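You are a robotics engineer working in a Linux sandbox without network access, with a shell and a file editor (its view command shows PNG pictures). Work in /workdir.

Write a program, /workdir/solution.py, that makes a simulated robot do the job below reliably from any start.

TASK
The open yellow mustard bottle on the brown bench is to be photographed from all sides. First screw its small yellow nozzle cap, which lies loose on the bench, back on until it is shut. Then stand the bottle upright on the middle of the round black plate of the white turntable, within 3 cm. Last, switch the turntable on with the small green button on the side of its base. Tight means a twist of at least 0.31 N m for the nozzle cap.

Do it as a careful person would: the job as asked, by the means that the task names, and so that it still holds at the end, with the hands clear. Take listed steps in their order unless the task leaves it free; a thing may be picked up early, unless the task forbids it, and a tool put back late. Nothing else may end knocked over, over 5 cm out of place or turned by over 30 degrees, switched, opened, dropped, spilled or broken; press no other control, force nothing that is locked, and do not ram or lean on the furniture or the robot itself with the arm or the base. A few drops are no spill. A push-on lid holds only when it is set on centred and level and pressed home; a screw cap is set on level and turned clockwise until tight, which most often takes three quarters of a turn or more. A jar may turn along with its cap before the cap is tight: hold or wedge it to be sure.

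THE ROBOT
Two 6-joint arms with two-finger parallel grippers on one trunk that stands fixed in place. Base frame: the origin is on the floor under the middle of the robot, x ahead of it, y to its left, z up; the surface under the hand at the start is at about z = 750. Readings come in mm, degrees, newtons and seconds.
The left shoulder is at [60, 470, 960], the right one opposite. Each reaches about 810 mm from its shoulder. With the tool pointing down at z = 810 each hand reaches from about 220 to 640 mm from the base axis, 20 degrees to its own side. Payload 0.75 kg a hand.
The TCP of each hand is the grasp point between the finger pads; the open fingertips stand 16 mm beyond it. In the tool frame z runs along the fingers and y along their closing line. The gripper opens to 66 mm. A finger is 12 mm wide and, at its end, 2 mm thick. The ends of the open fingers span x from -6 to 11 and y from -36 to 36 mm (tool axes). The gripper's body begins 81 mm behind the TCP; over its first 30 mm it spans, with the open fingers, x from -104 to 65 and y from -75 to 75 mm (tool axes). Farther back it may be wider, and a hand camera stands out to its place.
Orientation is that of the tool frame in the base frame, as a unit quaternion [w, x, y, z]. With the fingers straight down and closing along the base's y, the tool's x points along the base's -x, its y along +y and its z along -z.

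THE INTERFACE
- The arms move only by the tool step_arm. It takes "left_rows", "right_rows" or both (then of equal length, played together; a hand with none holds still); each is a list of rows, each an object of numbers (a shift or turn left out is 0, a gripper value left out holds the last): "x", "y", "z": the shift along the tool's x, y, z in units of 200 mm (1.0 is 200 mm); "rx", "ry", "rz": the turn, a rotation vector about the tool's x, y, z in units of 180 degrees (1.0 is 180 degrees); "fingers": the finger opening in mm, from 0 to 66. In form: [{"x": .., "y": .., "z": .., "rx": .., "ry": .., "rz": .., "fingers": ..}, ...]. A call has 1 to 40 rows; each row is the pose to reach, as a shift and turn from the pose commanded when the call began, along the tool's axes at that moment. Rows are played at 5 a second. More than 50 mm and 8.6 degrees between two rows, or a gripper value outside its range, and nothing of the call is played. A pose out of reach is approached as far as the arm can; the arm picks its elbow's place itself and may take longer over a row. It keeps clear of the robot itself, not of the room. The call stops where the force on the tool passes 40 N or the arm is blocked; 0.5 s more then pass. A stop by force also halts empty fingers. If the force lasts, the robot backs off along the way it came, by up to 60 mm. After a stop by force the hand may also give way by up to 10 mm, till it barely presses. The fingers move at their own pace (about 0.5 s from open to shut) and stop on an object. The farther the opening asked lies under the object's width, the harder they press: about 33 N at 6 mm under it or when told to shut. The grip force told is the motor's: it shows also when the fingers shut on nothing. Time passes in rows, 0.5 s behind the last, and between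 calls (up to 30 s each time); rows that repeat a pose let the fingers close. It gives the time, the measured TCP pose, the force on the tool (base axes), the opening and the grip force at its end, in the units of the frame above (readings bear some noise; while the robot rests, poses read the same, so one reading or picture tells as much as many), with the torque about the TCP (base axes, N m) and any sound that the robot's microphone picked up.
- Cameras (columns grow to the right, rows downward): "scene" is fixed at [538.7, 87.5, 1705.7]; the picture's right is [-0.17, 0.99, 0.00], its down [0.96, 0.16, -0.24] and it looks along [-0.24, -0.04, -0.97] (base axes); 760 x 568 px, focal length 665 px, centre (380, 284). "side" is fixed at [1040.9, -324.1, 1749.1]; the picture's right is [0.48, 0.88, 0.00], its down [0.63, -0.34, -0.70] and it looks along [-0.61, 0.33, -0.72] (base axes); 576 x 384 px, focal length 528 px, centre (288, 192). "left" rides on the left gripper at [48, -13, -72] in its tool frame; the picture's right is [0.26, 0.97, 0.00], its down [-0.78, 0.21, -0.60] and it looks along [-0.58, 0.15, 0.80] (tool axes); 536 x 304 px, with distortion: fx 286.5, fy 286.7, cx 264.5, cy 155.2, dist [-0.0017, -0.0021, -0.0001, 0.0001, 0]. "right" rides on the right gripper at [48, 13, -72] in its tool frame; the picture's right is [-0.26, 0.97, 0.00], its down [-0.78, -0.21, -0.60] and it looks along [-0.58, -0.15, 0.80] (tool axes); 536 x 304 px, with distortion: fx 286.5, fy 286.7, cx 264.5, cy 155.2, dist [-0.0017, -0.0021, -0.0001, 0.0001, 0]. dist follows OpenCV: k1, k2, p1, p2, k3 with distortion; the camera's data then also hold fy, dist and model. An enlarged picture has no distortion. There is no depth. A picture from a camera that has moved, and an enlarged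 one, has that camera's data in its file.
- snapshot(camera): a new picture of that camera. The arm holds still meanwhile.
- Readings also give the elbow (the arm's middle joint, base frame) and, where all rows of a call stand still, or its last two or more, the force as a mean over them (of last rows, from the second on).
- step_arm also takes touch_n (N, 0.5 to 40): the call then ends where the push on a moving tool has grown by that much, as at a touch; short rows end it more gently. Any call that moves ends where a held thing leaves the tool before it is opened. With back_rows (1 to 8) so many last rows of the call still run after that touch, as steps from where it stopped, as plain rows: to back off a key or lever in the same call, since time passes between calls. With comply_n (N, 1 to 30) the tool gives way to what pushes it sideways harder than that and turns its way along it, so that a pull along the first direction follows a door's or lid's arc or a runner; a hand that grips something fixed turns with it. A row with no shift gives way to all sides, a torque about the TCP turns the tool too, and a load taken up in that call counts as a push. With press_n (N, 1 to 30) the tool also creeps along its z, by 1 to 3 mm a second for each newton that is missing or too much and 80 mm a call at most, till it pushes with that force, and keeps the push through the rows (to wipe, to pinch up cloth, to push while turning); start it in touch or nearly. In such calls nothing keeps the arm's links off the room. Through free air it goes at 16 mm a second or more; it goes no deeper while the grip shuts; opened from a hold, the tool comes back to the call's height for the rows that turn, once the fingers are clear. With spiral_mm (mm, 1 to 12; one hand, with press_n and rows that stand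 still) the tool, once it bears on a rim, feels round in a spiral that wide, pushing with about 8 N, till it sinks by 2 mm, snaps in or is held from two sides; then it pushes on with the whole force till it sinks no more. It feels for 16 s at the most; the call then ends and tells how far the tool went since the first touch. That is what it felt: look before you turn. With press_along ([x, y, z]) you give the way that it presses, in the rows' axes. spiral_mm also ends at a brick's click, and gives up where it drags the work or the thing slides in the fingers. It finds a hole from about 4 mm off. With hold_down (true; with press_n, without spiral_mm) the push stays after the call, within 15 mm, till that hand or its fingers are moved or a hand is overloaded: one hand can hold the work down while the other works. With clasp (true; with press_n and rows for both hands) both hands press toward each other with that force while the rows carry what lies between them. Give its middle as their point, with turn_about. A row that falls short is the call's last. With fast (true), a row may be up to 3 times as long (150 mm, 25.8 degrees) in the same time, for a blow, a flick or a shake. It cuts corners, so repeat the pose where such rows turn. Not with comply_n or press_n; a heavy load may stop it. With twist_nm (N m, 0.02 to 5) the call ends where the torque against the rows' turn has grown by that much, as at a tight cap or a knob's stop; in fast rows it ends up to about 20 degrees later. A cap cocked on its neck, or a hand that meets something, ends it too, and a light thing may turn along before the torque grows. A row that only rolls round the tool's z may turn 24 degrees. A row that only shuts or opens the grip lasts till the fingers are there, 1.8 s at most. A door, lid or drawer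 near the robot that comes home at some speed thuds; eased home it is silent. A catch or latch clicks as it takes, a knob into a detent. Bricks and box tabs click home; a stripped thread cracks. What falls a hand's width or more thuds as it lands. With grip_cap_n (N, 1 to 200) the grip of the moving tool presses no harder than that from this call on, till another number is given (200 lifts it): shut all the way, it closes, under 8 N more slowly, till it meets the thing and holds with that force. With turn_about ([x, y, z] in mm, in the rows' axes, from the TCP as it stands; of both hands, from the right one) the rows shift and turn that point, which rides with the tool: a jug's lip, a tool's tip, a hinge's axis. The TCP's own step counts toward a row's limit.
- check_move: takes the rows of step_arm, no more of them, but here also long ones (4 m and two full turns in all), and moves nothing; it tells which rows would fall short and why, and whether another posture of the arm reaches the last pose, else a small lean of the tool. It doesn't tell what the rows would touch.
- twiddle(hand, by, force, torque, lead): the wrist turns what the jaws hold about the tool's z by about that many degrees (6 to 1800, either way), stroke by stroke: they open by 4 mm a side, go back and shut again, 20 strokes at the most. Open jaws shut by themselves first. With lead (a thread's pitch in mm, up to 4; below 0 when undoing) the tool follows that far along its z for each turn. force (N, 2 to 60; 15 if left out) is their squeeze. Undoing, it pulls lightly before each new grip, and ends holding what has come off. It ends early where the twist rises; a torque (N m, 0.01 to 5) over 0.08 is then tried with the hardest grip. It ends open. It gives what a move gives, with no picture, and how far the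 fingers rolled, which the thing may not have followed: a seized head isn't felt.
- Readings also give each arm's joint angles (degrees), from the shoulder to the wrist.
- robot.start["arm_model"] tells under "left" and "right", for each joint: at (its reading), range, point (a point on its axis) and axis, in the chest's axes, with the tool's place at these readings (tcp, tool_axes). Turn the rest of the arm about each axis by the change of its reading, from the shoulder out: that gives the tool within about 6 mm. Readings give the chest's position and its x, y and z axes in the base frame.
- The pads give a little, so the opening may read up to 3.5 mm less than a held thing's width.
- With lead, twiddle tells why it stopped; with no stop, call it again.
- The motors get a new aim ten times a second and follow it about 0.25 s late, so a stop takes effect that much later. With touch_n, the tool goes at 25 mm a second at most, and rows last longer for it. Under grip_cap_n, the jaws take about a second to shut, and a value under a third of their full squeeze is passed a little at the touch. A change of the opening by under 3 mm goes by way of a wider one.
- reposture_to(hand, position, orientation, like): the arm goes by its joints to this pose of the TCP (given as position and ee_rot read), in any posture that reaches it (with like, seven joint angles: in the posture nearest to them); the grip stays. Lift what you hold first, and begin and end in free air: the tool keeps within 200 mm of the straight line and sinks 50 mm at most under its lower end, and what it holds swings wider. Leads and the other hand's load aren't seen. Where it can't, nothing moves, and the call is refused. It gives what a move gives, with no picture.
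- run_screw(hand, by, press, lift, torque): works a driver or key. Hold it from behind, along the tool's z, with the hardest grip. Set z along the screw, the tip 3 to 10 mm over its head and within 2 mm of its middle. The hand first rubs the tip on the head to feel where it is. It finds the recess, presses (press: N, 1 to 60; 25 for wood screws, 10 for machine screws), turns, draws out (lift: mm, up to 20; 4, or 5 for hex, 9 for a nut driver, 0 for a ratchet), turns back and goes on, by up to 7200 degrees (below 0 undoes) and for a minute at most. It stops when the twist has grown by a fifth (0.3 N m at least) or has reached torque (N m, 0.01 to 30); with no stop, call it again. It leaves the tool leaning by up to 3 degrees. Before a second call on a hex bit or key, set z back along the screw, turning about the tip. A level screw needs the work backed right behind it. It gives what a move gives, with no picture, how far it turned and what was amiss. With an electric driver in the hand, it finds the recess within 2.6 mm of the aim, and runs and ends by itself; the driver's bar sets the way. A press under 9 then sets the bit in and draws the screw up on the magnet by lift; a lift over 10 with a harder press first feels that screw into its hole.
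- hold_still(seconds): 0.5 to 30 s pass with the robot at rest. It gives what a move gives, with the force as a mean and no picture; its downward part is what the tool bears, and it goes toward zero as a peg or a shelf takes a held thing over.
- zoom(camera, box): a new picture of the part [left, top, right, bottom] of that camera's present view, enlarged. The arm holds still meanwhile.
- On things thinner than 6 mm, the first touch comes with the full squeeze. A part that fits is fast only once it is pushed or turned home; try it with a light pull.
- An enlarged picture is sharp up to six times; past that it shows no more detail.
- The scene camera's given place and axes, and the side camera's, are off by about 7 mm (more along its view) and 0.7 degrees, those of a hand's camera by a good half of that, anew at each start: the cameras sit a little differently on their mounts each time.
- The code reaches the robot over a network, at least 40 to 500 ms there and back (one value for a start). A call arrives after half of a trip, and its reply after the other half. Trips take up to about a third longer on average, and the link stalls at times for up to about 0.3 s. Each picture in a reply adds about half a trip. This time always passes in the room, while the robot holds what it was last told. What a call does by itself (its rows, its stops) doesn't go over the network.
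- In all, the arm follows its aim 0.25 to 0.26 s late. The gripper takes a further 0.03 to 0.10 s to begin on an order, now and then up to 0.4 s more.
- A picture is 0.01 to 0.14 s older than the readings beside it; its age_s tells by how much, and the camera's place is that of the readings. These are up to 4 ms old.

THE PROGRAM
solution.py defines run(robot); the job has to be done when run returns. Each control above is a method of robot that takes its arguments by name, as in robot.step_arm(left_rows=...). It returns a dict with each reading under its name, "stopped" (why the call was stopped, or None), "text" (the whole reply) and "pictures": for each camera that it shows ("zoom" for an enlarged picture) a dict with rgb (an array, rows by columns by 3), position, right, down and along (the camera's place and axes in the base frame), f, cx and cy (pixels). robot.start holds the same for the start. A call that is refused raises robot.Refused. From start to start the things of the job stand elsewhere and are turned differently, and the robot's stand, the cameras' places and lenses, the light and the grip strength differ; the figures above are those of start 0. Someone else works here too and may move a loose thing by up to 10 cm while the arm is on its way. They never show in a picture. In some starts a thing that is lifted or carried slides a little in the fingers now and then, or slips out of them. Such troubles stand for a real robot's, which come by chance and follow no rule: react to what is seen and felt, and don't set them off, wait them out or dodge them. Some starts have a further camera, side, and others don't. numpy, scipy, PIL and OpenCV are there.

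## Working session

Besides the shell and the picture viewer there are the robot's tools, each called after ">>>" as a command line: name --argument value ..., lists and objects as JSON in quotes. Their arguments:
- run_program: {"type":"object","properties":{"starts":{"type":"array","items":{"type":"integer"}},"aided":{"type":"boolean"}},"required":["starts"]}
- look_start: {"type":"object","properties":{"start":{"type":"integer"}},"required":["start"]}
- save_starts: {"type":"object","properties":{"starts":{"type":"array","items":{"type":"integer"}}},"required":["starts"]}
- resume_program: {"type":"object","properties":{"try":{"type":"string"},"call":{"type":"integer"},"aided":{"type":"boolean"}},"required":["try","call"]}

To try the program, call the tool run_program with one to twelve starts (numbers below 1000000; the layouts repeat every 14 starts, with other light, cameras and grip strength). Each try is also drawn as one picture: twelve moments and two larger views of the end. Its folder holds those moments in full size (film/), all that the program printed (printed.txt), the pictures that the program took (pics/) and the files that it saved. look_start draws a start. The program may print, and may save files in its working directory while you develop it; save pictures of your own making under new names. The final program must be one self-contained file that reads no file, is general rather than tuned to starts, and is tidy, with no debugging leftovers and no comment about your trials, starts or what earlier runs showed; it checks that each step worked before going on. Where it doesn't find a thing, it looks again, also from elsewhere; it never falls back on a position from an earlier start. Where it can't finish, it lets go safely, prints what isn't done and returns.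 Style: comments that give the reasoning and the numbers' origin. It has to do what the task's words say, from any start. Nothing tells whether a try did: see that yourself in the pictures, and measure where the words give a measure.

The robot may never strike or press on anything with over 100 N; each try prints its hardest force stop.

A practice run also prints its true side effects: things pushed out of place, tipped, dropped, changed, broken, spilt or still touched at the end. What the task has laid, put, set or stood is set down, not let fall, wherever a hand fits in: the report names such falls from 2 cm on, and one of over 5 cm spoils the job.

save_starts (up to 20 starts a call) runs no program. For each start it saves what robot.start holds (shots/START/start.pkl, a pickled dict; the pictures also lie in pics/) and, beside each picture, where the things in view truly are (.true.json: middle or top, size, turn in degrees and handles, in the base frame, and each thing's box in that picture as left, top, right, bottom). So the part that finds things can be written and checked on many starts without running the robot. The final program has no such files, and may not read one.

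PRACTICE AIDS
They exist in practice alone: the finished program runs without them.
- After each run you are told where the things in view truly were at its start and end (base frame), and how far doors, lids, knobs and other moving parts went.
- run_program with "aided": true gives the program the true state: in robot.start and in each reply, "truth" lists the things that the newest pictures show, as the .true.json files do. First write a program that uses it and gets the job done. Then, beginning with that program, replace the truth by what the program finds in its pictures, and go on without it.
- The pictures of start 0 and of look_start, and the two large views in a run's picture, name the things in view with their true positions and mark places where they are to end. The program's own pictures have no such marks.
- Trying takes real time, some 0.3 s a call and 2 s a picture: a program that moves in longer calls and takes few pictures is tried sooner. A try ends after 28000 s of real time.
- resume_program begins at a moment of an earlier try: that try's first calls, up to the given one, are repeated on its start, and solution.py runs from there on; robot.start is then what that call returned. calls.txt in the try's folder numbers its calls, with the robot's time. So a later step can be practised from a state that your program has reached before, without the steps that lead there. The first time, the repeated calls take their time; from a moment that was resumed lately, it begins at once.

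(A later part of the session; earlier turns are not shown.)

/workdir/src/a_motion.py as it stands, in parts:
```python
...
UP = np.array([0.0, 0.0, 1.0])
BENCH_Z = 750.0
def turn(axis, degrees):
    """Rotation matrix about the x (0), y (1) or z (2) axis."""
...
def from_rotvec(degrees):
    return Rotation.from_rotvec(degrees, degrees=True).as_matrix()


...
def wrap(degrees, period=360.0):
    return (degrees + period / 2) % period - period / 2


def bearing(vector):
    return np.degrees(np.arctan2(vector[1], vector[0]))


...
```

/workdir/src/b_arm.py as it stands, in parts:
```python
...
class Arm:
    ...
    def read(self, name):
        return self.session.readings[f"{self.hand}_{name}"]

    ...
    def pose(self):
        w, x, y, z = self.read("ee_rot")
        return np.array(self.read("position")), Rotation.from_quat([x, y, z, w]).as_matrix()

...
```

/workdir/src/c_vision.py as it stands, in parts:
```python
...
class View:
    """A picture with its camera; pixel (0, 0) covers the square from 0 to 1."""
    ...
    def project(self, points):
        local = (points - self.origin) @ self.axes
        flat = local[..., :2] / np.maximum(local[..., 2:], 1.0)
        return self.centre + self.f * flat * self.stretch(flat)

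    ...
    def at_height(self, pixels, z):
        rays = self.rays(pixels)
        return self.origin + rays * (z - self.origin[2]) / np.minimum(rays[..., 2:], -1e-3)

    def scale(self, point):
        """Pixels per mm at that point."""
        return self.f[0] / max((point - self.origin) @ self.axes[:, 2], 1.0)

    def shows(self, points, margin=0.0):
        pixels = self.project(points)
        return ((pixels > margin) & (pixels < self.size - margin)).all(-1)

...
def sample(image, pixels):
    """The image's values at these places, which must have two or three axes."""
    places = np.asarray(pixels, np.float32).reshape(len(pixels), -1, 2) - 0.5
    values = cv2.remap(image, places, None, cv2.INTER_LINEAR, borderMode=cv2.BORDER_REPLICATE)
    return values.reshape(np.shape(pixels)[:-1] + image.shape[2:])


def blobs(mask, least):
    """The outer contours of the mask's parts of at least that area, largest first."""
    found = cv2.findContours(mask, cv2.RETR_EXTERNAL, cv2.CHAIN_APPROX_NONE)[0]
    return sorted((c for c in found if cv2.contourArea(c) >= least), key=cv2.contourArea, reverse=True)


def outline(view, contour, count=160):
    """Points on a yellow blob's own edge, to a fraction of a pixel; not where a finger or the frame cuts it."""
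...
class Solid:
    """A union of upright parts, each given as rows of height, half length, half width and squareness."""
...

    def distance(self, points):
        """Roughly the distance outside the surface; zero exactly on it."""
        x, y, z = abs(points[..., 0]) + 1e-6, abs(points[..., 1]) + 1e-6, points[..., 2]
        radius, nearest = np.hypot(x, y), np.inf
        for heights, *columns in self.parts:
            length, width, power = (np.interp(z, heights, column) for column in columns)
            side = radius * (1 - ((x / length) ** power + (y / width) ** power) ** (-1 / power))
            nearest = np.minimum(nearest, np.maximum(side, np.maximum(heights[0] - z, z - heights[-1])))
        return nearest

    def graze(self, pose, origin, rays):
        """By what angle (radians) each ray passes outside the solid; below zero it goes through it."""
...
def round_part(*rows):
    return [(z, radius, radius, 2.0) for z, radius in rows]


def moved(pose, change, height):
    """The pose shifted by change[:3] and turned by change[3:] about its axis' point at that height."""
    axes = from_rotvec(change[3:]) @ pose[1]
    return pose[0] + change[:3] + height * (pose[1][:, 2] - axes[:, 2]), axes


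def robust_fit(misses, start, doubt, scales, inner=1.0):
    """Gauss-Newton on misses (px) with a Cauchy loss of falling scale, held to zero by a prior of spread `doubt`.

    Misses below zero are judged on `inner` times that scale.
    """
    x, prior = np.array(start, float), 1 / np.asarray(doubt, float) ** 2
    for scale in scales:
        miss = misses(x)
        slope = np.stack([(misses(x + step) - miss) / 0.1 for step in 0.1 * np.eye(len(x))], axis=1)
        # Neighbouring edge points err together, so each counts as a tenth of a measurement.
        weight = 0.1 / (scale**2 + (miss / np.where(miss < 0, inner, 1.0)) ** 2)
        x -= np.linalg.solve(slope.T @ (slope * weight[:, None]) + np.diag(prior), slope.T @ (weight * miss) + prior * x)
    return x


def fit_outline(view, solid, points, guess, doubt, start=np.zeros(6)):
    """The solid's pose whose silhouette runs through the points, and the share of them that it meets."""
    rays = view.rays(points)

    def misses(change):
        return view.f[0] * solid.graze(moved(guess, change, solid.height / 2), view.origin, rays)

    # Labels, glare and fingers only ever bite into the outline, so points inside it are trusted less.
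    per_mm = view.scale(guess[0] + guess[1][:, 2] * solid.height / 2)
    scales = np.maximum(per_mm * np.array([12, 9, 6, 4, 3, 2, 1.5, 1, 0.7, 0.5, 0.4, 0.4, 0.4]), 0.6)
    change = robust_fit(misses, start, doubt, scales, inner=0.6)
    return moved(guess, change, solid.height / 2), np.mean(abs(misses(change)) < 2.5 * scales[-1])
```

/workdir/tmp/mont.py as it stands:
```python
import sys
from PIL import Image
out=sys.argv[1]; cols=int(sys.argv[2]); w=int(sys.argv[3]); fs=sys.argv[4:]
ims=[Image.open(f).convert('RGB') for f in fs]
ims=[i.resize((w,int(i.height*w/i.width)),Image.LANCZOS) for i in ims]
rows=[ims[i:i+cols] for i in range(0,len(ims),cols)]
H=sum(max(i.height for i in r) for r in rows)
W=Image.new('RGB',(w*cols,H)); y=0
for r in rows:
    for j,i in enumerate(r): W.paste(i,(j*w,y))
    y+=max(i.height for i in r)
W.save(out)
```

View /workdir/tmp/v.png

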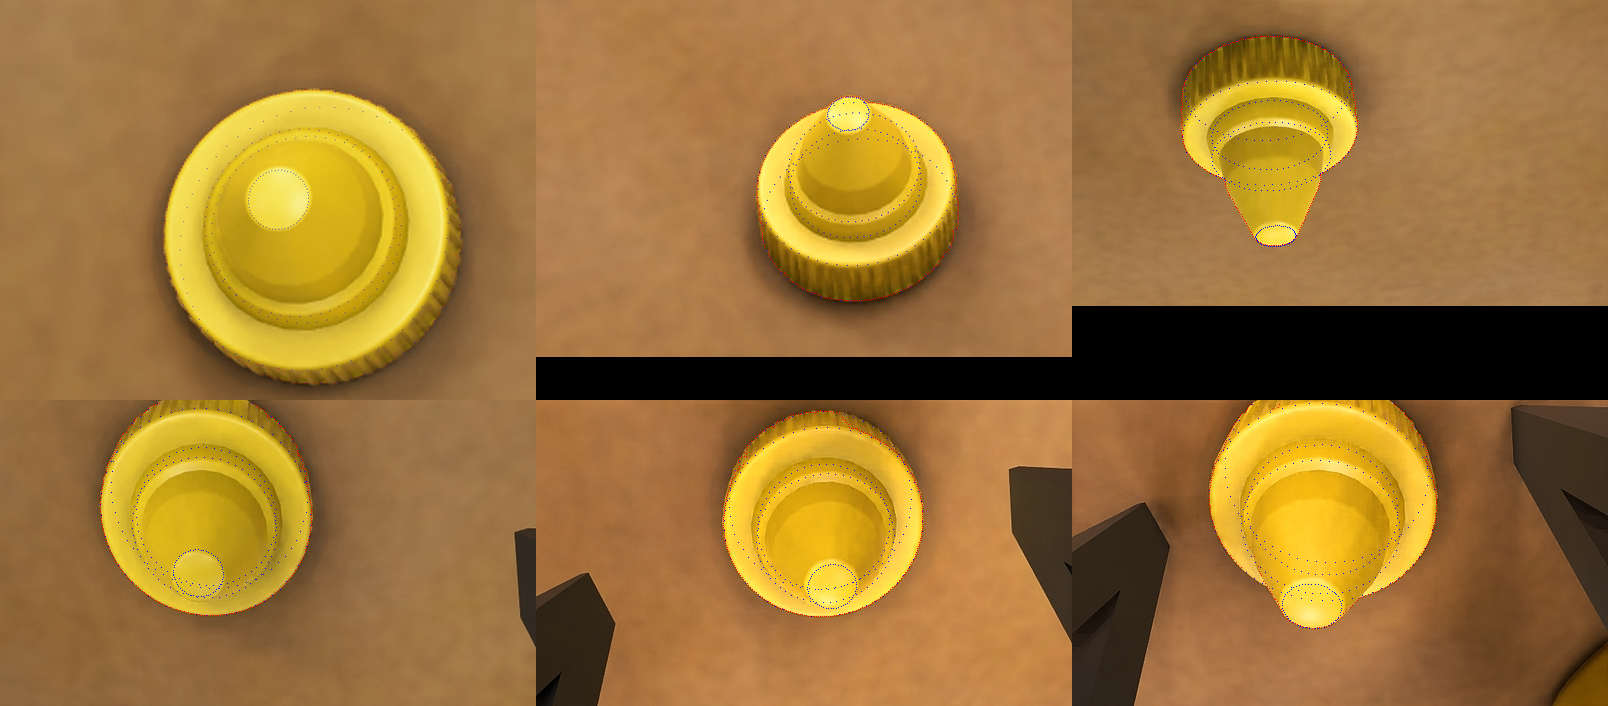

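```bash
cd /workdir && cat > tmp/fing.py <<'EOF'
import sys,glob,pickle,time
exec(open('src/a_motion.py').read()+open('src/c_vision.py').read())
np.set_printoptions(suppress=True, linewidth=200, precision=1)
from PIL import Image
def load(s,hand):
    o=pickle.load(open(f'shots/{s}/start.pkl','rb')); w,x,y,z=o[hand+'_ee_rot']; R=Rotation.from_quat([x,y,z,w]).as_matrix(); p=np.array(o[hand+'_position'])
    c=dict(o['pictures'][hand]); c['position']=R.T@(c['position']-p)
    for k in ('right','down','along'): c[k]=R.T@c[k]
    return View(c),o[hand+'_opening']
if __name__=='__main__':
    for s in range(0,20,3):
        for h in ('left','right'):
            v,op=load(s,h); print(s,h,v.origin,v.axes[:,2].round(3).tolist(),v.f,v.centre,v.size,op)
    fs=[]
    for s in (0,5,9):
        v,op=load(s,'right'); im=cv2.resize(np.clip((v.rgb/255)**.6*255,0,255).astype(np.uint8),None,fx=3,fy=3,interpolation=cv2.INTER_CUBIC)
        for y in (-33,33):
            for P in ([6,y,16],[-6,y,16],[6,y,0],[-6,y,0],[6,y,-16],[-6,y,-16]):
                cv2.circle(im,tuple(np.int32(v.project(np.array(P,float))*3)),3,(255,0,0),-1)
        Image.fromarray(im[90:700]).save(f'tmp/o{s}.png')
EOF
rm -f tmp/o*.png; python3 tmp/fing.py; python3 tmp/mont.py tmp/v.png 1 1300 tmp/o?.png
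```

```text
0 left [ 47.7 -12.4 -72.4] [-0.575, 0.152, 0.804] [286.5 286.7] [264.5 155.2] [536 304] 65.8
0 right [ 48.8  13.4 -71.8] [-0.575, -0.155, 0.803] [286.5 286.7] [264.5 155.2] [536 304] 65.9
3 left [ 49.3 -13.1 -71.7] [-0.577, 0.154, 0.802] [286.5 286.7] [264.5 155.2] [536 304] 66.0
3 right [ 48.9  13.6 -70.9] [-0.576, -0.153, 0.803] [286.5 286.7] [264.5 155.2] [536 304] 66.2
6 left [ 48.3 -12.9 -72.3] [-0.577, 0.153, 0.802] [286.5 286.7] [264.5 155.2] [536 304] 66.1
6 right [ 48.6  13.4 -71.5] [-0.578, -0.153, 0.802] [286.5 286.7] [264.5 155.2] [536 304] 65.9
9 left [ 48.5 -12.2 -72.3] [-0.578, 0.155, 0.801] [286.5 286.7] [264.5 155.2] [536 304] 65.9
9 right [ 49.3  12.4 -71.2] [-0.579, -0.151, 0.802] [286.5 286.7] [264.5 155.2] [536 304] 65.9
12 left [ 47.9 -13.5 -72.4] [-0.575, 0.152, 0.804] [286.5 286.7] [264.5 155.2] [536 304] 65.8
12 right [ 47.6  13.5 -71.3] [-0.578, -0.152, 0.802] [286.5 286.7] [264.5 155.2] [536 304] 66.2
15 left [ 48.4 -12.5 -72.3] [-0.576, 0.154, 0.803] [286.5 286.7] [264.5 155.2] [536 304] 65.9
15 right [ 49.3  12.2 -71.3] [-0.576, -0.153, 0.803] [286.5 286.7] [264.5 155.2] [536 304] 66.1
18 left [ 47.9 -13.4 -72.8] [-0.578, 0.153, 0.801] [286.5 286.7] [264.5 155.2] [536 304] 66.1
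18 right [ 47.5  13.2 -71.5] [-0.578, -0.154, 0.802] [286.5 286.7] [264.5 155.2] [536 304] 66.0
```

View /workdir/tmp/v.png

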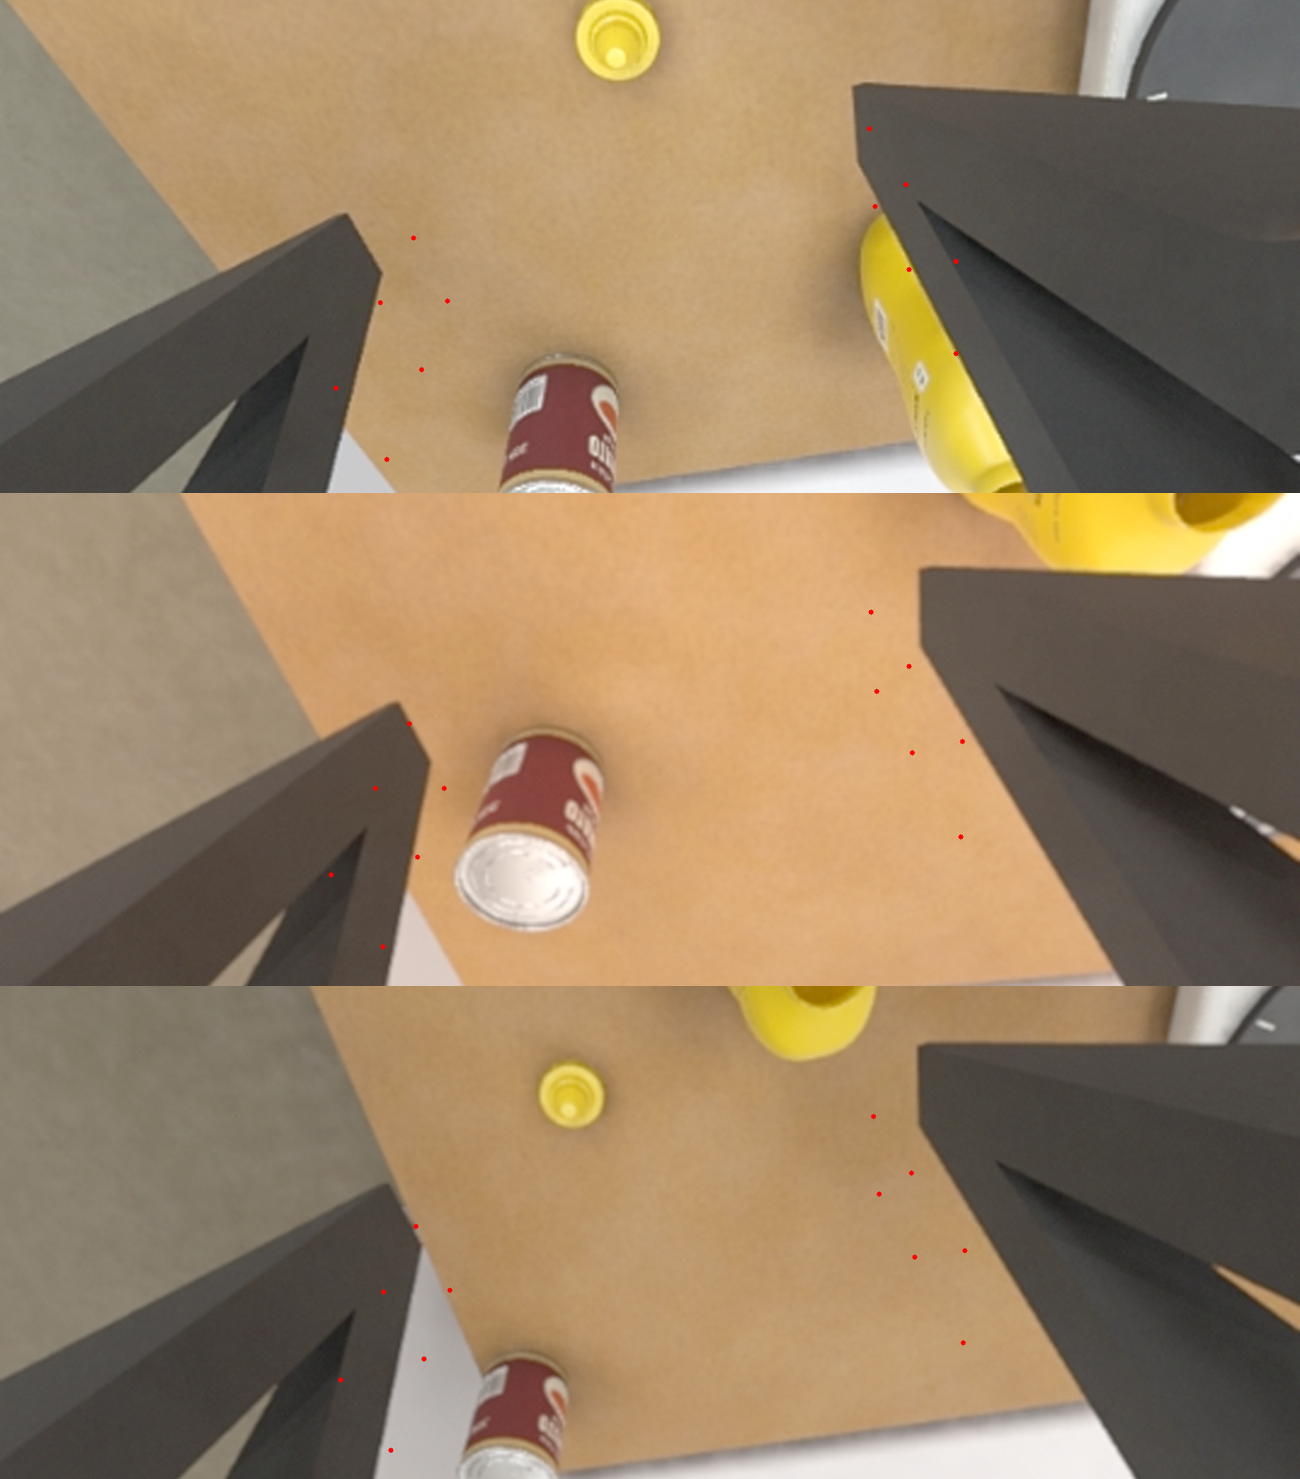

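```bash
cd /workdir && cat > tmp/fing2.py <<'EOF'
exec(open('tmp/fing.py').read().split("if __name__")[0])
V=[load(s,h)[0] for s in range(20) for h in ('left','right')]
def model(g):
    xa,xb,xc,zt,xe,ye=g
    out=[]
    for sgn in (-1,1):
        P=np.array([[xa,33,-4],[xb,33,zt],[xc,33,zt],[xc,35,zt],[xe,ye,-4]])*[1,sgn,1]
        for i,n in ((0,10),(1,6),(3,10)):
            t=np.linspace(.15,.85,n)[:,None]; p=P[i]+t*(P[i+1]-P[i]); out.append(np.stack([p,p+0.01*sgn*(P[i+1]-P[i])],1))
    return np.concatenate(out)
def edges(v,M,t,rot=np.zeros(3)):
    Q=(M-v.origin-t)@from_rotvec(rot)+v.origin
    u=v.project(Q); d=u[:,1]-u[:,0]; d/=np.linalg.norm(d,axis=1,keepdims=True); return u[:,0],d[:,::-1]*[-1,1]
g=np.array([-6,-2,10,16,13,40.]); M=model(g)
# first guess from a picture
def search(v,M):
    L=np.log(cv2.GaussianBlur(v.rgb.max(-1),(0,0),1.0)+10); _,n=edges(v,M,np.zeros(3)); t=np.zeros(3)
    for step,k,off in ((1.5,8,3),(.4,5,1.5)):
        G=t+step*np.stack(np.meshgrid(*[np.arange(-k,k+1)]*3),-1).reshape(-1,3)
        u=v.project(M[None,:,0]-G[:,None]); sc=np.clip(sample(L,u+off*n)-sample(L,u-off*n),-.5,.8).mean(1); t=G[sc.argmax()]
    return t,sc.max()
v=V[1]; u,n=edges(v,M,np.zeros(3)); print(u[[0,10,16,26,36,42]],n[[0,10,16,26,36,42]])
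T=[search(v,M) for v in V]; print(np.array([t[1] for t in T]).round(2).tolist()); X=np.array([np.r_[t[0],0,0,0] for t in T])
for it in range(5):
    M=model(g); obs=[]
    for v,x in zip(V,X):
        u,n=edges(v,M,x[:3],x[3:]); st=np.linspace(-1,1,41)*(8 if it<2 else 3); pr=sample(cv2.GaussianBlur(v.rgb.max(-1),(0,0),.7),u[:,None]+st[:,None]*n[:,None]); gr=np.gradient(pr,axis=1)
        obs.append(u+st[gr.argmax(1)][:,None]*n)
    def f(p):
        M=model(p[:6]); r=[]
        for v,x,o in zip(V,p[6:].reshape(-1,6),obs):
            u,n=edges(v,M,x[:3],x[3:]); r+=[((o-u)*n).sum(1),x/np.r_[4,4,4,.4,.4,.4]*.5]
        return np.concatenate(r+[[(p[3]-16)*5]])
    from scipy.sparse import lil_matrix
    m=len(M)+6; S=lil_matrix((m*40+1,246)); S[:,:6]=1
    for k in range(40): S[k*m:(k+1)*m,6+6*k:12+6*k]=1
    r=least_squares(f,np.r_[g,X.ravel()],loss='soft_l1',f_scale=.5,jac_sparsity=S,max_nfev=30); g=r.x[:6]; X=r.x[6:].reshape(-1,6)
    print(g,np.median(abs(r.fun)).round(2),X.mean(0),X.std(0))
print(X[:12])
EOF
python3 tmp/fing2.py
```

```text
[[172.1 183.2]
 [178.  142. ]
 [155.  123.6]
 [375.9 141.3]
 [359.7 100.4]
 [369.3  71.4]] [[-1.  -0.2]
 [-0.9  0.5]
 [ 0.6  0.8]
 [ 0.9 -0.4]
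 [ 1.  -0.1]
 [-0.3  1. ]]
[0.11999999731779099, 0.12999999523162842, 0.10000000149011612, 0.10000000149011612, 0.12999999523162842, 0.05999999865889549, 0.09000000357627869, 0.05999999865889549, 0.10000000149011612, 0.15000000596046448, 0.10999999940395355, 0.07000000029802322, 0.11999999731779099, 0.10000000149011612, 0.12999999523162842, 0.07000000029802322, 0.14000000059604645, 0.05000000074505806, 0.10000000149011612, 0.10000000149011612, 0.10999999940395355, 0.05999999865889549, 0.14000000059604645, 0.07999999821186066, 0.14000000059604645, 0.09000000357627869, 0.12999999523162842, 0.07000000029802322, 0.14000000059604645, 0.07999999821186066, 0.17000000178813934, 0.10000000149011612, 0.14000000059604645, 0.07999999821186066, 0.10999999940395355, 0.07000000029802322, 0.11999999731779099, 0.10999999940395355, 0.10999999940395355, 0.07000000029802322]
[-4.  -2.7  9.8 16.  15.2 37.1] 2.22 [ 0.6  0.1 -0.6 -0.1 -0.8  0.2] [10.7  9.9  9.7  2.7  4.7  2.1]
[-3.2 -2.3  9.9 16.  16.3 35.7] 2.13 [ 1.8  0.1  0.1 -0.3 -1.5  0.2] [13.2 11.4 12.1  3.7  7.5  2.5]
[-2.8 -2.  10.2 16.  17.  34.5] 1.16 [ 2.2 -0.  -0.7 -0.5 -1.2  0.3] [12.3 10.5 11.3  3.3  7.   2.5]
[-2.1 -1.4 11.1 16.  17.7 33.9] 1.07 [ 2.4 -0.  -1.5 -0.4 -0.6  0.3] [11.5 10.1 11.   3.3  6.2  2.5]
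[-2.1 -1.9 10.8 16.  17.7 33.9] 1.03 [ 2.6 -0.  -1.2 -0.4 -0.8  0.3] [11.6 10.  11.1  3.1  6.1  2.7]
[[ -5.5   3.8 -10.1   0.2  -3.    1.4]
 [ 19.9  -1.4   9.   -2.1  -3.1  -1.9]
 [  1.1 -16.6  15.8  -8.    7.3   6.8]
 [ -9.6   6.5  -2.   -1.8   0.6  -2.9]
 [ -0.1   3.6  -1.7  -2.   -0.1  -3.9]
 [  1.5  14.6 -25.6  -0.2   6.2  -0.2]
 [ 38.7   7.4  17.4   1.5 -21.8   0.3]
 [ 18.1   0.5 -18.5   1.   -0.8   0.7]
 [ -3.7 -10.1   0.5  -0.3   4.9   0.4]
 [ -1.4  15.1  -8.4   1.1   0.1   0.1]
 [ -8.6  -9.  -13.5  -0.6   1.2   1.1]
 [ 20.3  -0.4  10.   -1.2  -6.3   3.5]]
```

```bash
cd /workdir && sed -i 's/d\[:,::-1\]\*\[-1,1\]/d[:,::-1]*[1,-1]/; s/print(np.array(\[t\[1\] for t in T\]).round(2).tolist())/print(np.array([t[1]*100 for t in T]).astype(int))/' tmp/fing2.py && python3 tmp/fing2.py | tail -n +13
cat > tmp/plat.py <<'EOF'
exec(open('tmp/fing.py').read().split("if __name__")[0])
ims=[]
for s in (0,4,13,5):
    o=pickle.load(open(f'shots/{s}/start.pkl','rb'))
    for cam in ('scene','side'):
        if cam not in o['pictures']: continue
        v=View(o['pictures'][cam]); im=np.clip((v.rgb/255)**.6*255,0,255).astype(np.uint8)
        for x,z,col in ((165,833,(255,0,0)),(165,800,(0,255,0)),(200,833,(0,0,255))):
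            for y in range(-600,601,40): cv2.circle(im,tuple(np.int32(v.project(np.array([x,y,z],float)))),1,col,-1)
        Image.fromarray(im).save(f'tmp/o{s}{cam}.png')
EOF
rm -f tmp/o*.png; python3 tmp/plat.py;  python3 tmp/mont.py tmp/v.png 3 560 $(ls tmp/o*.png | head -6)
```

```text
[-4.5 -1.1  8.8 16.  14.3 39. ] 0.2 [-0.3  0.7  0.2 -0.2 -0.  -0.1] [3.5 3.6 4.7 1.4 0.4 0.5]
[-4.4 -0.9  8.9 16.  14.3 39.2] 0.18 [-0.2  0.6  0.2 -0.2  0.  -0.1] [3.6 3.5 4.7 1.3 0.3 0.4]
[-4.3 -0.8  9.  16.  14.6 38.6] 0.2 [-0.   0.7  0.2 -0.2 -0.  -0.1] [3.5 3.3 4.8 1.3 0.5 0.4]
[-4.2 -0.8  9.1 16.  14.6 38.5] 0.2 [-0.   0.7  0.2 -0.2  0.  -0.1] [3.6 3.3 4.8 1.3 0.5 0.4]
[-4.2 -0.8  9.1 16.  14.6 38.5] 0.2 [-0.   0.6  0.2 -0.2 -0.  -0.1] [3.5 3.4 4.7 1.4 0.5 0.5]
[[ 1.   2.3  7.   1.3  0.2  0.2]
 [-4.3 -1.3  6.  -2.4 -0.9 -0.9]
 [-3.4  4.8  9.8  0.9 -0.1  0.1]
 [ 1.8 -0.1 -7.9 -1.4 -0.3 -0.3]
 [ 3.9  1.6 -0.9  1.   0.7  0.4]
 [ 0.2 -4.8  2.6 -0.4  0.3 -0.4]
 [-6.4  6.3  2.6  0.2 -0.3  0.5]
 [-5.6 -3.3  2.3 -1.8 -0.2 -0.2]
 [ 0.8  4.3 -2.3  1.1  0.1  0.2]
 [ 8.3  1.2 -7.5 -2.   0.7 -0.8]
 [-0.3  4.5 -4.   0.7  0.   0. ]
 [-3.2 -5.3  7.1 -0.9 -0.4 -0. ]]
```

View /workdir/tmp/v.png

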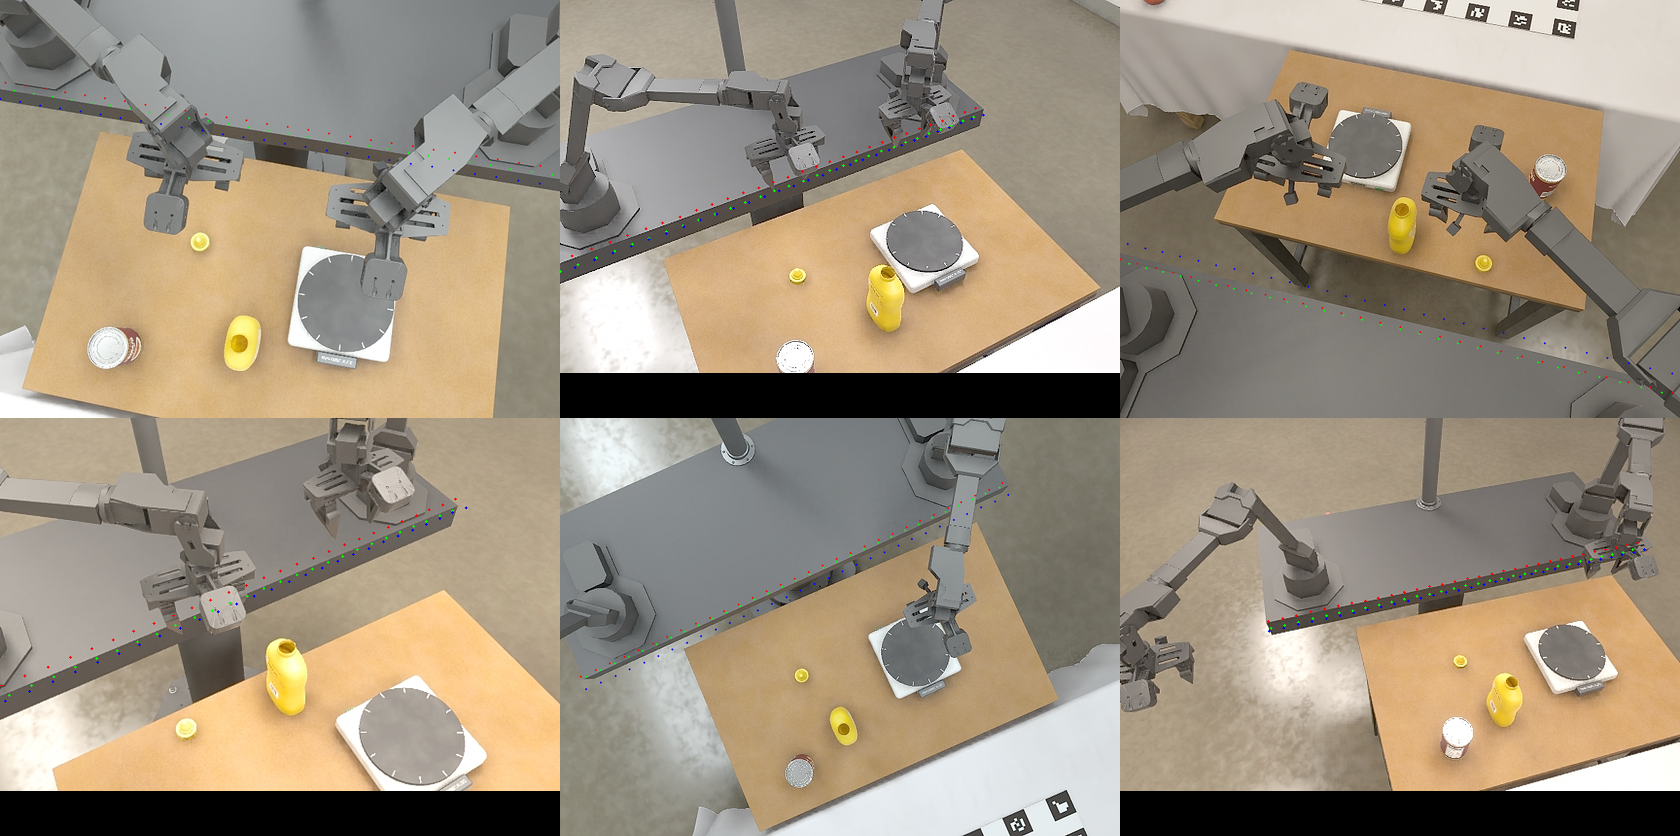

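```bash
cd /workdir && cat > tmp/fing2.py <<'EOF'
exec(open('tmp/fing.py').read().split("if __name__")[0])
V=[load(s,h)[0] for s in range(20) for h in ('left','right')]
def model(g,v):
    xa,xb,xc,xe1,xe2,xd1,xd2=g; zt=16
    out=[]
    for sgn in (-1,1):
        near=sgn*v.origin[1]>0
        P=np.array([[xa,33,-9],[xb,33,zt],[xc,33,zt],[xd1 if near else xd2,35,zt],[xe1 if near else xe2,39,-4]])*[1,sgn,1]
        for i,n in ((0,10),(1,6),(3,10)):
            t=np.linspace(.15,.85,n)[:,None]; p=P[i]+t*(P[i+1]-P[i]); out.append(np.stack([p,p+0.01*sgn*(P[i+1]-P[i])],1))
    return np.concatenate(out)
def edges(v,M,t,rot=np.zeros(3)):
    Q=(M-v.origin-t)@from_rotvec(rot)+v.origin
    u=v.project(Q); d=u[:,1]-u[:,0]; d/=np.linalg.norm(d,axis=1,keepdims=True); return u[:,0],d[:,::-1]*[1,-1]
g=np.array([-5,-.8,9.1,14.6,14.6,9.1,9.1]); NG=7
def search(v,M):
    L=np.log(cv2.GaussianBlur(v.rgb.max(-1),(0,0),1.0)+10); _,n=edges(v,M,np.zeros(3)); t=np.zeros(3)
    for step,k,off in ((1.5,9,3),(.4,5,1.5)):
        G=t+step*np.stack(np.meshgrid(*[np.arange(-k,k+1)]*3),-1).reshape(-1,3)
        u=v.project(M[None,:,0]-G[:,None]); sc=np.clip(sample(L,u+off*n)-sample(L,u-off*n),-.5,.8).mean(1); t=G[sc.argmax()]
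    return t,sc.max()
X=np.array([np.r_[search(v,model(g,v))[0],0,0,0] for v in V])
for it in range(4):
    obs=[]
    for v,x in zip(V,X):
        u,n=edges(v,model(g,v),x[:3],x[3:]); st=np.linspace(-1,1,41)*(3); pr=sample(cv2.GaussianBlur(v.rgb.max(-1),(0,0),.7),u[:,None]+st[:,None]*n[:,None]); gr=np.maximum(np.gradient(pr,axis=1),1e-6)**3
        obs.append(u+((gr@st)/gr.sum(1))[:,None]*n)
    def f(p):
        r=[]
        for v,x,o in zip(V,p[NG:].reshape(-1,6),obs):
            u,n=edges(v,model(p[:NG],v),x[:3],x[3:]); r+=[((o-u)*n).sum(1),x/np.r_[4,4,4,.4,.4,.4]*.3]
        return np.concatenate(r)
    from scipy.sparse import lil_matrix
    m=52+6; S=lil_matrix((m*40,240+NG)); S[:,:NG]=1
    for k in range(40): S[k*m:(k+1)*m,NG+6*k:NG+6+6*k]=1
    r=least_squares(f,np.r_[g,X.ravel()],loss='soft_l1',f_scale=.5,jac_sparsity=S,max_nfev=60); g=r.x[:NG]; X=r.x[NG:].reshape(-1,6)
print(g.round(2).tolist(),np.median(abs(r.fun)).round(2),X[::2].mean(0),X[1::2].mean(0),X.std(0))
print(r.fun.reshape(40,-1)[1::2].mean(0))
S=np.array([search(v,model(g,v))[0] for v in V]); 
# error of the translation-only search at the fingertips' middle
P=np.array([0,0,10.]); E=[(from_rotvec(x[3:])@(P-v.origin)+x[:3])-(P-v.origin+t) for v,x,t in zip(V,X,S)]
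print(np.abs(E).max(0),np.std(E,0),np.abs(S).max(0))
EOF
python3 tmp/fing2.py
```

```text
[-5.09, -0.84, 9.15, 14.36, 14.48, 8.87, 9.1] 0.08 [-0.2  3.5  1.2  1.3 -0.   0.2] [ 0.1 -2.3 -1.  -1.6 -0.  -0.5] [3.4 3.6 4.8 1.6 0.5 0.5]
[ 0.1  0.1  0.   0.  -0.  -0.  -0.1 -0.1 -0.1 -0.1  0.1  0.1  0.   0.   0.   0.   0.  -0.   0.   0.  -0.  -0.  -0.   0.   0.  -0.  -0.2 -0.1 -0.1 -0.1 -0.  -0.   0.1  0.1  0.1  0.2  0.   0.1  0.1
  0.   0.   0.   0.1  0.1 -0.2 -0.1 -0.1 -0.1  0.   0.  -0.  -0.1  0.  -0.2 -0.1 -1.2 -0.  -0.4]
[0.7 0.6 1.9] [0.2 0.2 0.4] [ 8.6  7.1 10.6]
```

```bash
cd /workdir
python3 - <<'EOF'
import re
s=open('/workdir/src/c_vision.py').read()
i=s.index('def fit_outline')
s=s[:i]+'''def fit_outline(view, points, *things, coarse=12.0):
    """Poses at which the things' joint silhouette runs through the points, and the share of these that it meets.

    Each thing is a solid, a guess of its pose and the doubt of that guess (3 in mm, 3 in degrees). `coarse` is how
    many mm the guessed outline may be off.
    """
    rays = view.rays(points)

    def poses(changes):
        return [moved(guess, change, solid.height / 2) for (solid, guess, _), change in zip(things, changes.reshape(-1, 6))]

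    def misses(changes):
        return view.f[0] * np.min([thing[0].graze(pose, view.origin, rays) for thing, pose in zip(things, poses(changes))], axis=0)

    # Labels, glare and fingers only ever bite into the outline, so points inside it are trusted less.
    solid, guess, _ = things[-1]
    per_mm = view.scale(solid.middle(guess))
    scales = np.maximum(per_mm * np.r_[np.geomspace(coarse, 0.4, 10), 0.4, 0.4], 0.6)
    changes = robust_fit(misses, np.concatenate([doubt for _, _, doubt in things]), scales, inner=0.6)
    return poses(changes), np.mean(abs(misses(changes)) < 2.5 * scales[-1])
'''
s=s.replace("def robust_fit(misses, start, doubt, scales, inner=1.0):","def robust_fit(misses, doubt, scales, inner=1.0):")
s=s.replace("x, prior = np.array(start, float), 1","x, prior = np.zeros(len(doubt)), 1")
s=s.replace('''    def distance(self, points):''','''    def middle(self, pose):
        return pose[0] + pose[1][:, 2] * self.height / 2

    def distance(self, points):''')
open('/workdir/src/c_vision.py','w').write(s)
EOF
cat > src/d_things.py <<'EOF'


# Both shapes were fitted to the things' outlines in pictures from all sides; z counts from the foot.
BOTTLE = Solid([(0, 42.4, 23.3, 2.86), (3, 44.3, 25.3, 2.86), (8, 45.3, 26.1, 2.86), (16, 45.6, 26.4, 2.86),
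                (28, 45.3, 26.4, 2.86), (42, 43.7, 25.4, 2.86), (56, 41.9, 24.6, 2.86), (70, 41.6, 24.4, 2.87),
                (84, 43.3, 24.9, 2.87), (98, 45.1, 26.3, 2.81), (110, 44.6, 26.3, 2.76), (120, 43.3, 25.9, 2.72),
                (128, 40.9, 24.3, 2.72), (135, 36.8, 21.8, 2.72), (141, 29.1, 19.2, 2.33), (146, 22.0, 17.6, 2.0),
                (149, 18.0, 16.7, 2.0)], round_part((100, 15.4), (160, 15.4)))
CAP = Solid(round_part((0, 18.3), (10.8, 18.5), (11.8, 18.3)), round_part((10, 12.5), (16.5, 12.5)),
            round_part((10, 10.0), (20, 10.0), (23, 9.3), (26, 7.9), (29, 6.4), (33, 4.5), (34, 3.8)))
PLATE_Z, PLATE_RADIUS = 797.0, 88.0
BASE_Z, BASE_HALF = 786.0, 95.0  # the turntable's square white base
BUTTON_Z, BUTTON_OUT = 769.0, 99.0  # the button's face, from the floor and from the plate's axis


def spread(across, height, lean, spin):
    """A pose's doubt: mm sideways and in height, degrees of lean and about the upright."""
    return np.array([across, across, height, lean, lean, spin], float)


def standing(place, heading=0.0, z=BENCH_Z):
    return np.array([place[0], place[1], z]), turn(2, heading)


def area(view, contour, z):
    """A blob's area in square mm, were it at that height."""
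    return cv2.contourArea(contour) / view.scale(view.at_height(contour[:, 0].mean(0), z)) ** 2


def yellow_share(view, solid, pose):
    """How much of the solid's silhouette is yellow, of what is in the picture and not behind something black."""
    rng = np.random.default_rng(0)
    points = rng.uniform(-1, 1, (3000, 3)) * solid.radius + UP * solid.height / 2
    points = pose[0] + points[solid.distance(points) < -1] @ pose[1].T
    pixels = view.project(points[view.shows(points)])
    if len(pixels) < 10:
        return 0.0
    yellow, light = sample(view.yellow(), pixels) > 0, sample(view.rgb, pixels).max(-1)
    seen = yellow | (light > 0.45 * np.median(light[yellow])) if yellow.any() else ~yellow
    return float(yellow[seen].mean())


# ---------------------------------------------------------------- the hand cameras' mounts

def mount_error(view):
    """How far a hand camera truly sits from its given place, from the open fingers' edges; `view` is in tool axes."""
    # A fingertip's edges as a line of corners, fitted to many pictures: far side, end, near side.
    corners = np.array([(-5.1, 33, -9), (-0.8, 33, 16), (9.1, 33, 16), (9.0, 35, 16), (14.4, 39, -4)])
    points, outward = [], []
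    for side in (-1, 1):
        for first, count in ((0, 10), (1, 6), (3, 10)):
            ends = corners[first:first + 2] * (1, side, 1)
            points.append(ends[0] + np.linspace(0.15, 0.85, count)[:, None] * (ends[1] - ends[0]))
            along = side * np.diff(view.project(ends), axis=0)[0]
            outward.append(np.tile(along[::-1] * (1, -1) / np.linalg.norm(along), (count, 1)))
    points, outward = np.concatenate(points), np.concatenate(outward)
    light, error = np.log(cv2.GaussianBlur(view.rgb.max(-1), (0, 0), 1.0) + 10), np.zeros(3)
    for step, count, reach in ((1.5, 10, 3.0), (0.4, 5, 1.5)):
        errors = error + step * (np.indices([2 * count + 1] * 3).reshape(3, -1).T - count)
        pixels = view.project(points - errors[:, None])
        contrast = np.clip(sample(light, pixels + reach * outward) - sample(light, pixels - reach * outward), -0.5, 0.8)
        error = errors[contrast.mean(1).argmax()]
    return error


# ---------------------------------------------------------------- the bench from above

CELL = 2.0  # mm
GRID = np.stack(np.meshgrid(np.arange(180, 800, CELL), np.arange(-560, 560, CELL), indexing="ij"), axis=-1)


def from_above(view, z):
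    """The picture laid out on the level plane at that height, and where it has any content."""
    points = np.dstack([GRID, np.full(GRID.shape[:2], z)])
    return sample(view.rgb, view.project(points)), view.shows(points)


def disc(radius):
    size = 2 * int(radius / CELL) + 1
    return cv2.getStructuringElement(cv2.MORPH_ELLIPSE, (size, size))


def ring_points(centre, radius, z, count=72):
    angles = np.linspace(0, 2 * np.pi, count, endpoint=False)[:, None]
    radius = np.atleast_1d(radius)
    return np.stack([centre[0] + radius * np.cos(angles), centre[1] + radius * np.sin(angles), z + 0 * radius * angles], axis=-1)


def find_turntable(view):
    """The pose of the plate's top, its x across one of the base's sides, or None."""
    rgb, seen = from_above(view, PLATE_Z)
    # The plate is dark and both the base and the bench are bright in red.
    light = np.log(rgb[..., 0] + 10)
    distance = np.hypot(*(np.indices((101, 101)) - 50)) * CELL
    inner, outer = abs(distance - PLATE_RADIUS + 12) < 4, abs(distance - PLATE_RADIUS - 7) < 4
    response = cv2.filter2D(light, -1, outer / outer.sum() - inner / inner.sum())
    centre = GRID[np.unravel_index(np.argmax(response * seen), seen.shape)]
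    radii = PLATE_RADIUS + np.arange(-12, 12.1, 0.5)
    rays = ring_points(centre, radii, PLATE_Z)
    rise = np.gradient(cv2.GaussianBlur(np.log(sample(view.rgb[..., 0], view.project(rays)) + 10), (7, 1), 0), axis=1)
    edge = rays[np.arange(len(rays)), rise.argmax(1), :2]
    fit = least_squares(lambda c: np.linalg.norm(edge - c[:2], axis=1) - c[2], [*centre, PLATE_RADIUS], loss="cauchy")
    if np.mean(abs(fit.fun) < 3) < 0.55 or abs(fit.x[2] - PLATE_RADIUS) > 7:
        return None
    # The base's corners are the only things round the plate that are bright in blue, at every 90 degrees.
    blue = sample(view.rgb[..., 2], view.project(ring_points(fit.x, np.arange(102, 122, 3.0), BASE_Z, 180))).mean(1)
    corner = -np.degrees(np.angle(np.fft.fft(blue)[4])) / 4
    return standing(fit.x, wrap(corner - 45, 90), PLATE_Z)


def find_bench(view):
    """The bench's outline (a convex contour in mm) and the spots on it where something bright or coloured stands."""
    rgb, seen = from_above(view, BENCH_Z)
    red, green, blue = cv2.GaussianBlur(rgb, (0, 0), 1.0).transpose(2, 0, 1) + 1
    # Wood has 0.6 to 0.8 as much green as red and under 0.6 as much blue; floor, robot and white cloth have more blue.
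    brown = seen & (green > 0.5 * red) & (green < 0.87 * red) & (blue < 0.66 * red) & (red > 40)
    parts = blobs(cv2.morphologyEx(brown.astype(np.uint8), cv2.MORPH_OPEN, disc(10)), 20000 / CELL**2)
    if not parts:
        return None, np.empty((0, 2))
    hull = cv2.convexHull(np.concatenate(parts))
    inside = cv2.erode(cv2.fillConvexPoly(np.zeros(seen.shape, np.uint8), hull, 1), disc(8)) > 0
    robot = (blue > 0.66 * red) & (red < 0.6 * np.median(red[brown]))
    other = cv2.morphologyEx((inside & seen & ~brown & ~robot).astype(np.uint8), cv2.MORPH_OPEN, disc(8))
    return (GRID[0, 0] + CELL * hull[:, 0, ::-1]).astype(np.float32), GRID[::6, ::6][other[::6, ::6] > 0]


def yellow_parts(view, mask, least, z):
    """The mask's blobs of at least that many square mm that lie over the bench's part of the room."""
    places = [(blob, view.at_height(blob[:, 0].mean(0) + 0.5, z)) for blob in blobs(mask, 30)]
    return [(blob, place) for blob, place in places
            if (place[:2] > GRID[0, 0]).all() and (place[:2] < GRID[-1, -1]).all() and area(view, blob, z) > least]


def find_bottle(view, floor=BENCH_Z):
    """The pose of the bottle standing upright at that height, or None."""
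    # From above it covers 4300 square mm, from any other side more.
    for blob, place in yellow_parts(view, view.yellow(), 2500, floor + 95)[:3]:
        points = outline(view, blob)
        if len(points) > 30:
            fits = [fit_outline(view, points, (BOTTLE, standing(place, heading, floor), spread(30, 0.1, 0.5, 30)))
                    for heading in (0, 60, 120)]
            (pose,), share = max(fits, key=lambda fit: fit[1])
            if share > 0.5 and yellow_share(view, BOTTLE, pose) > 0.6:
                return pose
    return None


def without(view, mask, solid, pose, margin):
    """The mask less the solid's silhouette, widened by that many mm."""
    rows, columns = np.nonzero(mask)
    pixels = np.stack([columns, rows], axis=1) + 0.5
    covered = view.f[0] * solid.graze(pose, view.origin, view.rays(pixels)) < margin * view.scale(solid.middle(pose))
    mask = mask.copy()
    mask[rows[covered], columns[covered]] = 0
    return cv2.morphologyEx(mask, cv2.MORPH_OPEN, np.ones((3, 3), np.uint8))


def find_cap(view, bottle):
    """The pose of the cap standing on the bench, or None."""
    mask = view.yellow() if bottle is None else without(view, view.yellow(), BOTTLE, bottle, 3.0)
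    # From above it covers 1075 square mm.
    for blob, place in yellow_parts(view, mask, 450, BENCH_Z + 12):
        points = outline(view, blob)
        if area(view, blob, BENCH_Z + 12) < 1800 and len(points) > 15:
            (pose,), share = fit_outline(view, points, (CAP, standing(place), spread(10, 0.1, 0.5, 0.1)), coarse=5)
            if share > 0.5:
                return pose
    return None
EOF
cat > tmp/t1.py <<'EOF'
import sys,glob,pickle,time,json
exec(''.join(open(f).read() for f in ('src/a_motion.py','src/c_vision.py','src/d_things.py')))
np.set_printoptions(suppress=True, linewidth=200, precision=0)
from PIL import Image
T={}
for s in range(20):
    for f in glob.glob(f'shots/{s}/pics/*.true.json'):
        for t in json.load(open(f))['things']:
            if 'centre' in t: T.setdefault(s%14,{})[t['name']]=np.array(t['centre'])
pickle.dump(T,open('tmp/layouts.pkl','wb'))
for s in range(20):
    o=pickle.load(open(f'shots/{s}/start.pkl','rb'))
    for cam in ('scene','side'):
        if cam not in o['pictures']: continue
        v=View(o['pictures'][cam]); t0=time.time(); b=find_bottle(v); c=find_cap(v,b); p=find_turntable(v); hull,oth=find_bench(v)
        e=lambda P,n,per: 'None' if P is None else f"{P[0][:2]-T[s%14].get(n,np.zeros(3))[:2]} {wrap(bearing(P[1][:,0]),per):.0f}"
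        print(s,cam[:2],'B',e(b,'mustard bottle',180),'C',e(c,'nozzle cap',1),'P',e(p,'turntable plate',90),'x0',None if hull is None else hull[:,0].min(),f'{time.time()-t0:.1f}')
        if cam=='scene':
            im=from_above(v,750)[0].astype(np.uint8).copy()
            if hull is not None: cv2.polylines(im,[np.int32((hull-GRID[0,0])/CELL)[:,::-1].copy()],True,(0,255,0))
            for q in oth: cv2.circle(im,tuple(np.int32((q-GRID[0,0])/CELL)[::-1].tolist()),1,(255,0,255),-1)
            Image.fromarray(im).save(f'tmp/o{s:02d}.png')
EOF
rm -f tmp/o*.png; python3 tmp/t1.py; python3 tmp/mont.py tmp/v.png 4 400 tmp/o*.png
```

```text
0 sc B [-2.  1.] -2 C [1. 4.] -0 P [ 1. -2.] -1 x0 204.0 0.4
0 si B [1. 8.] -0 C [-0. 10.] 0 P [5. 7.] -1 x0 198.0 0.3
1 sc B [1. 3.] 0 C [-0.  3.] 0 P [4. 4.] -0 x0 180.0 0.3
1 si B [12. -0.] -2 C [14.  3.] -0 P [17. -8.] -1 x0 214.0 0.3
2 sc B [ -2. -12.] -0 C [ -2. -11.] 0 P [  0. -13.] -1 x0 180.0 0.3
2 si B None C [-2.  4.] 0 P None x0 180.0 0.3
3 sc B [-3.  8.] 6 C [-3.  8.] 0 P [-4.  5.] 1 x0 180.0 0.3
3 si B [-0. -7.] 1 C [ 2. -7.] 0 P [  3. -10.] 1 x0 180.0 0.3
4 sc B [-1.  5.] -0 C [-1.  6.] 0 P [-0.  7.] 1 x0 200.0 0.3
4 si B [-6. -0.] -1 C [-8. -0.] 0 P [-4. -3.] -0 x0 180.0 0.3
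5 sc B [-6.  7.] -1 C None P [-1.  6.] -1 x0 180.0 0.3
5 si B None C [-1. -1.] 0 P [-1.  5.] 0 x0 180.0 0.3
6 sc B [  6. -13.] -0 C [  7. -12.] -0 P [  5. -18.] -0 x0 210.0 0.3
6 si B None C None P [0. 8.] 0 x0 196.0 0.3
7 sc B [-15.   9.] -1 C None P [-16.  11.] -1 x0 180.0 0.3
7 si B [ 6. -3.] 0 C [ 8. -3.] 0 P None x0 208.0 0.3
8 sc B [4. 5.] 0 C [4. 4.] -0 P [5. 4.] -2 x0 202.0 0.3
8 si B [-0. -3.] -1 C None P [ -3. -14.] 2 x0 204.0 0.3
9 sc B [ -5. -14.] -0 C None P [ -2. -12.] -1 x0 198.0 0.3
9 si B [2. 3.] 2 C [5. 1.] -0 P None x0 202.0 0.3
10 sc B [-6. -8.] 0 C [ -5. -10.] -0 P None x0 248.0 0.3
10 si B [-1.  1.] 1 C [1. 1.] 0 P [-12.   5.] 1 x0 238.0 0.3
11 sc B [-8. -7.] -1 C [-9. -7.] -0 P [-7. -8.] -0 x0 180.0 0.3
11 si B [-6. -5.] -2 C [-8. -8.] -0 P [-3. -4.] -0 x0 186.0 0.3
12 sc B None C [ 5. -1.] -0 P [6. 1.] -1 x0 180.0 0.1
12 si B [-1.  3.] -1 C [-1.  2.] 0 P [-2.  4.] 1 x0 180.0 0.3
13 sc B [ 2. -7.] 3 C [ 3. -9.] -0 P [-1. -9.] -0 x0 194.0 0.3
13 si B [ 7. -6.] 1 C [11. -6.] 0 P [ 8. -8.] 2 x0 180.0 0.3
14 sc B [8. 4.] -0 C [10.  6.] -0 P [10.  5.] -0 x0 214.0 0.3
14 si B None C [6. 1.] 0 P [5. 4.] 0 x0 206.0 0.3
15 sc B [ 2. -2.] 0 C None P [ 2. -4.] 0 x0 204.0 0.3
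15 si B [-1.  1.] 1 C [1. 3.] 0 P [-285.  -37.] -25 x0 198.0 0.3
16 sc B [-8. -2.] 1 C [-8. -3.] -0 P [-8. -6.] 0 x0 192.0 0.3
16 si B [6. 0.] 1 C [ 6. -2.] 0 P [ 6. -1.] 0 x0 208.0 0.3
17 sc B [13. -1.] 3 C [16. -1.] 0 P [11. -2.] 0 x0 210.0 0.3
17 si B [ 1. -4.] -1 C [ 3. -5.] 0 P [ 3. -5.] 0 x0 180.0 0.3
18 sc B [-11.  14.] 0 C [-9. 13.] 0 P [-12.  10.] 0 x0 194.0 0.3
18 si B [ -1. -11.] -0 C [ -1. -10.] 0 P [  5. -16.] -1 x0 190.0 0.3
19 sc B [-12.  -2.] 2 C [-13.  -1.] 0 P [-15.  -4.] 0 x0 238.0 0.3
19 si B [-6.  3.] 4 C [-6.  3.] -0 P [-4.  6.] 0 x0 234.0 0.3
```

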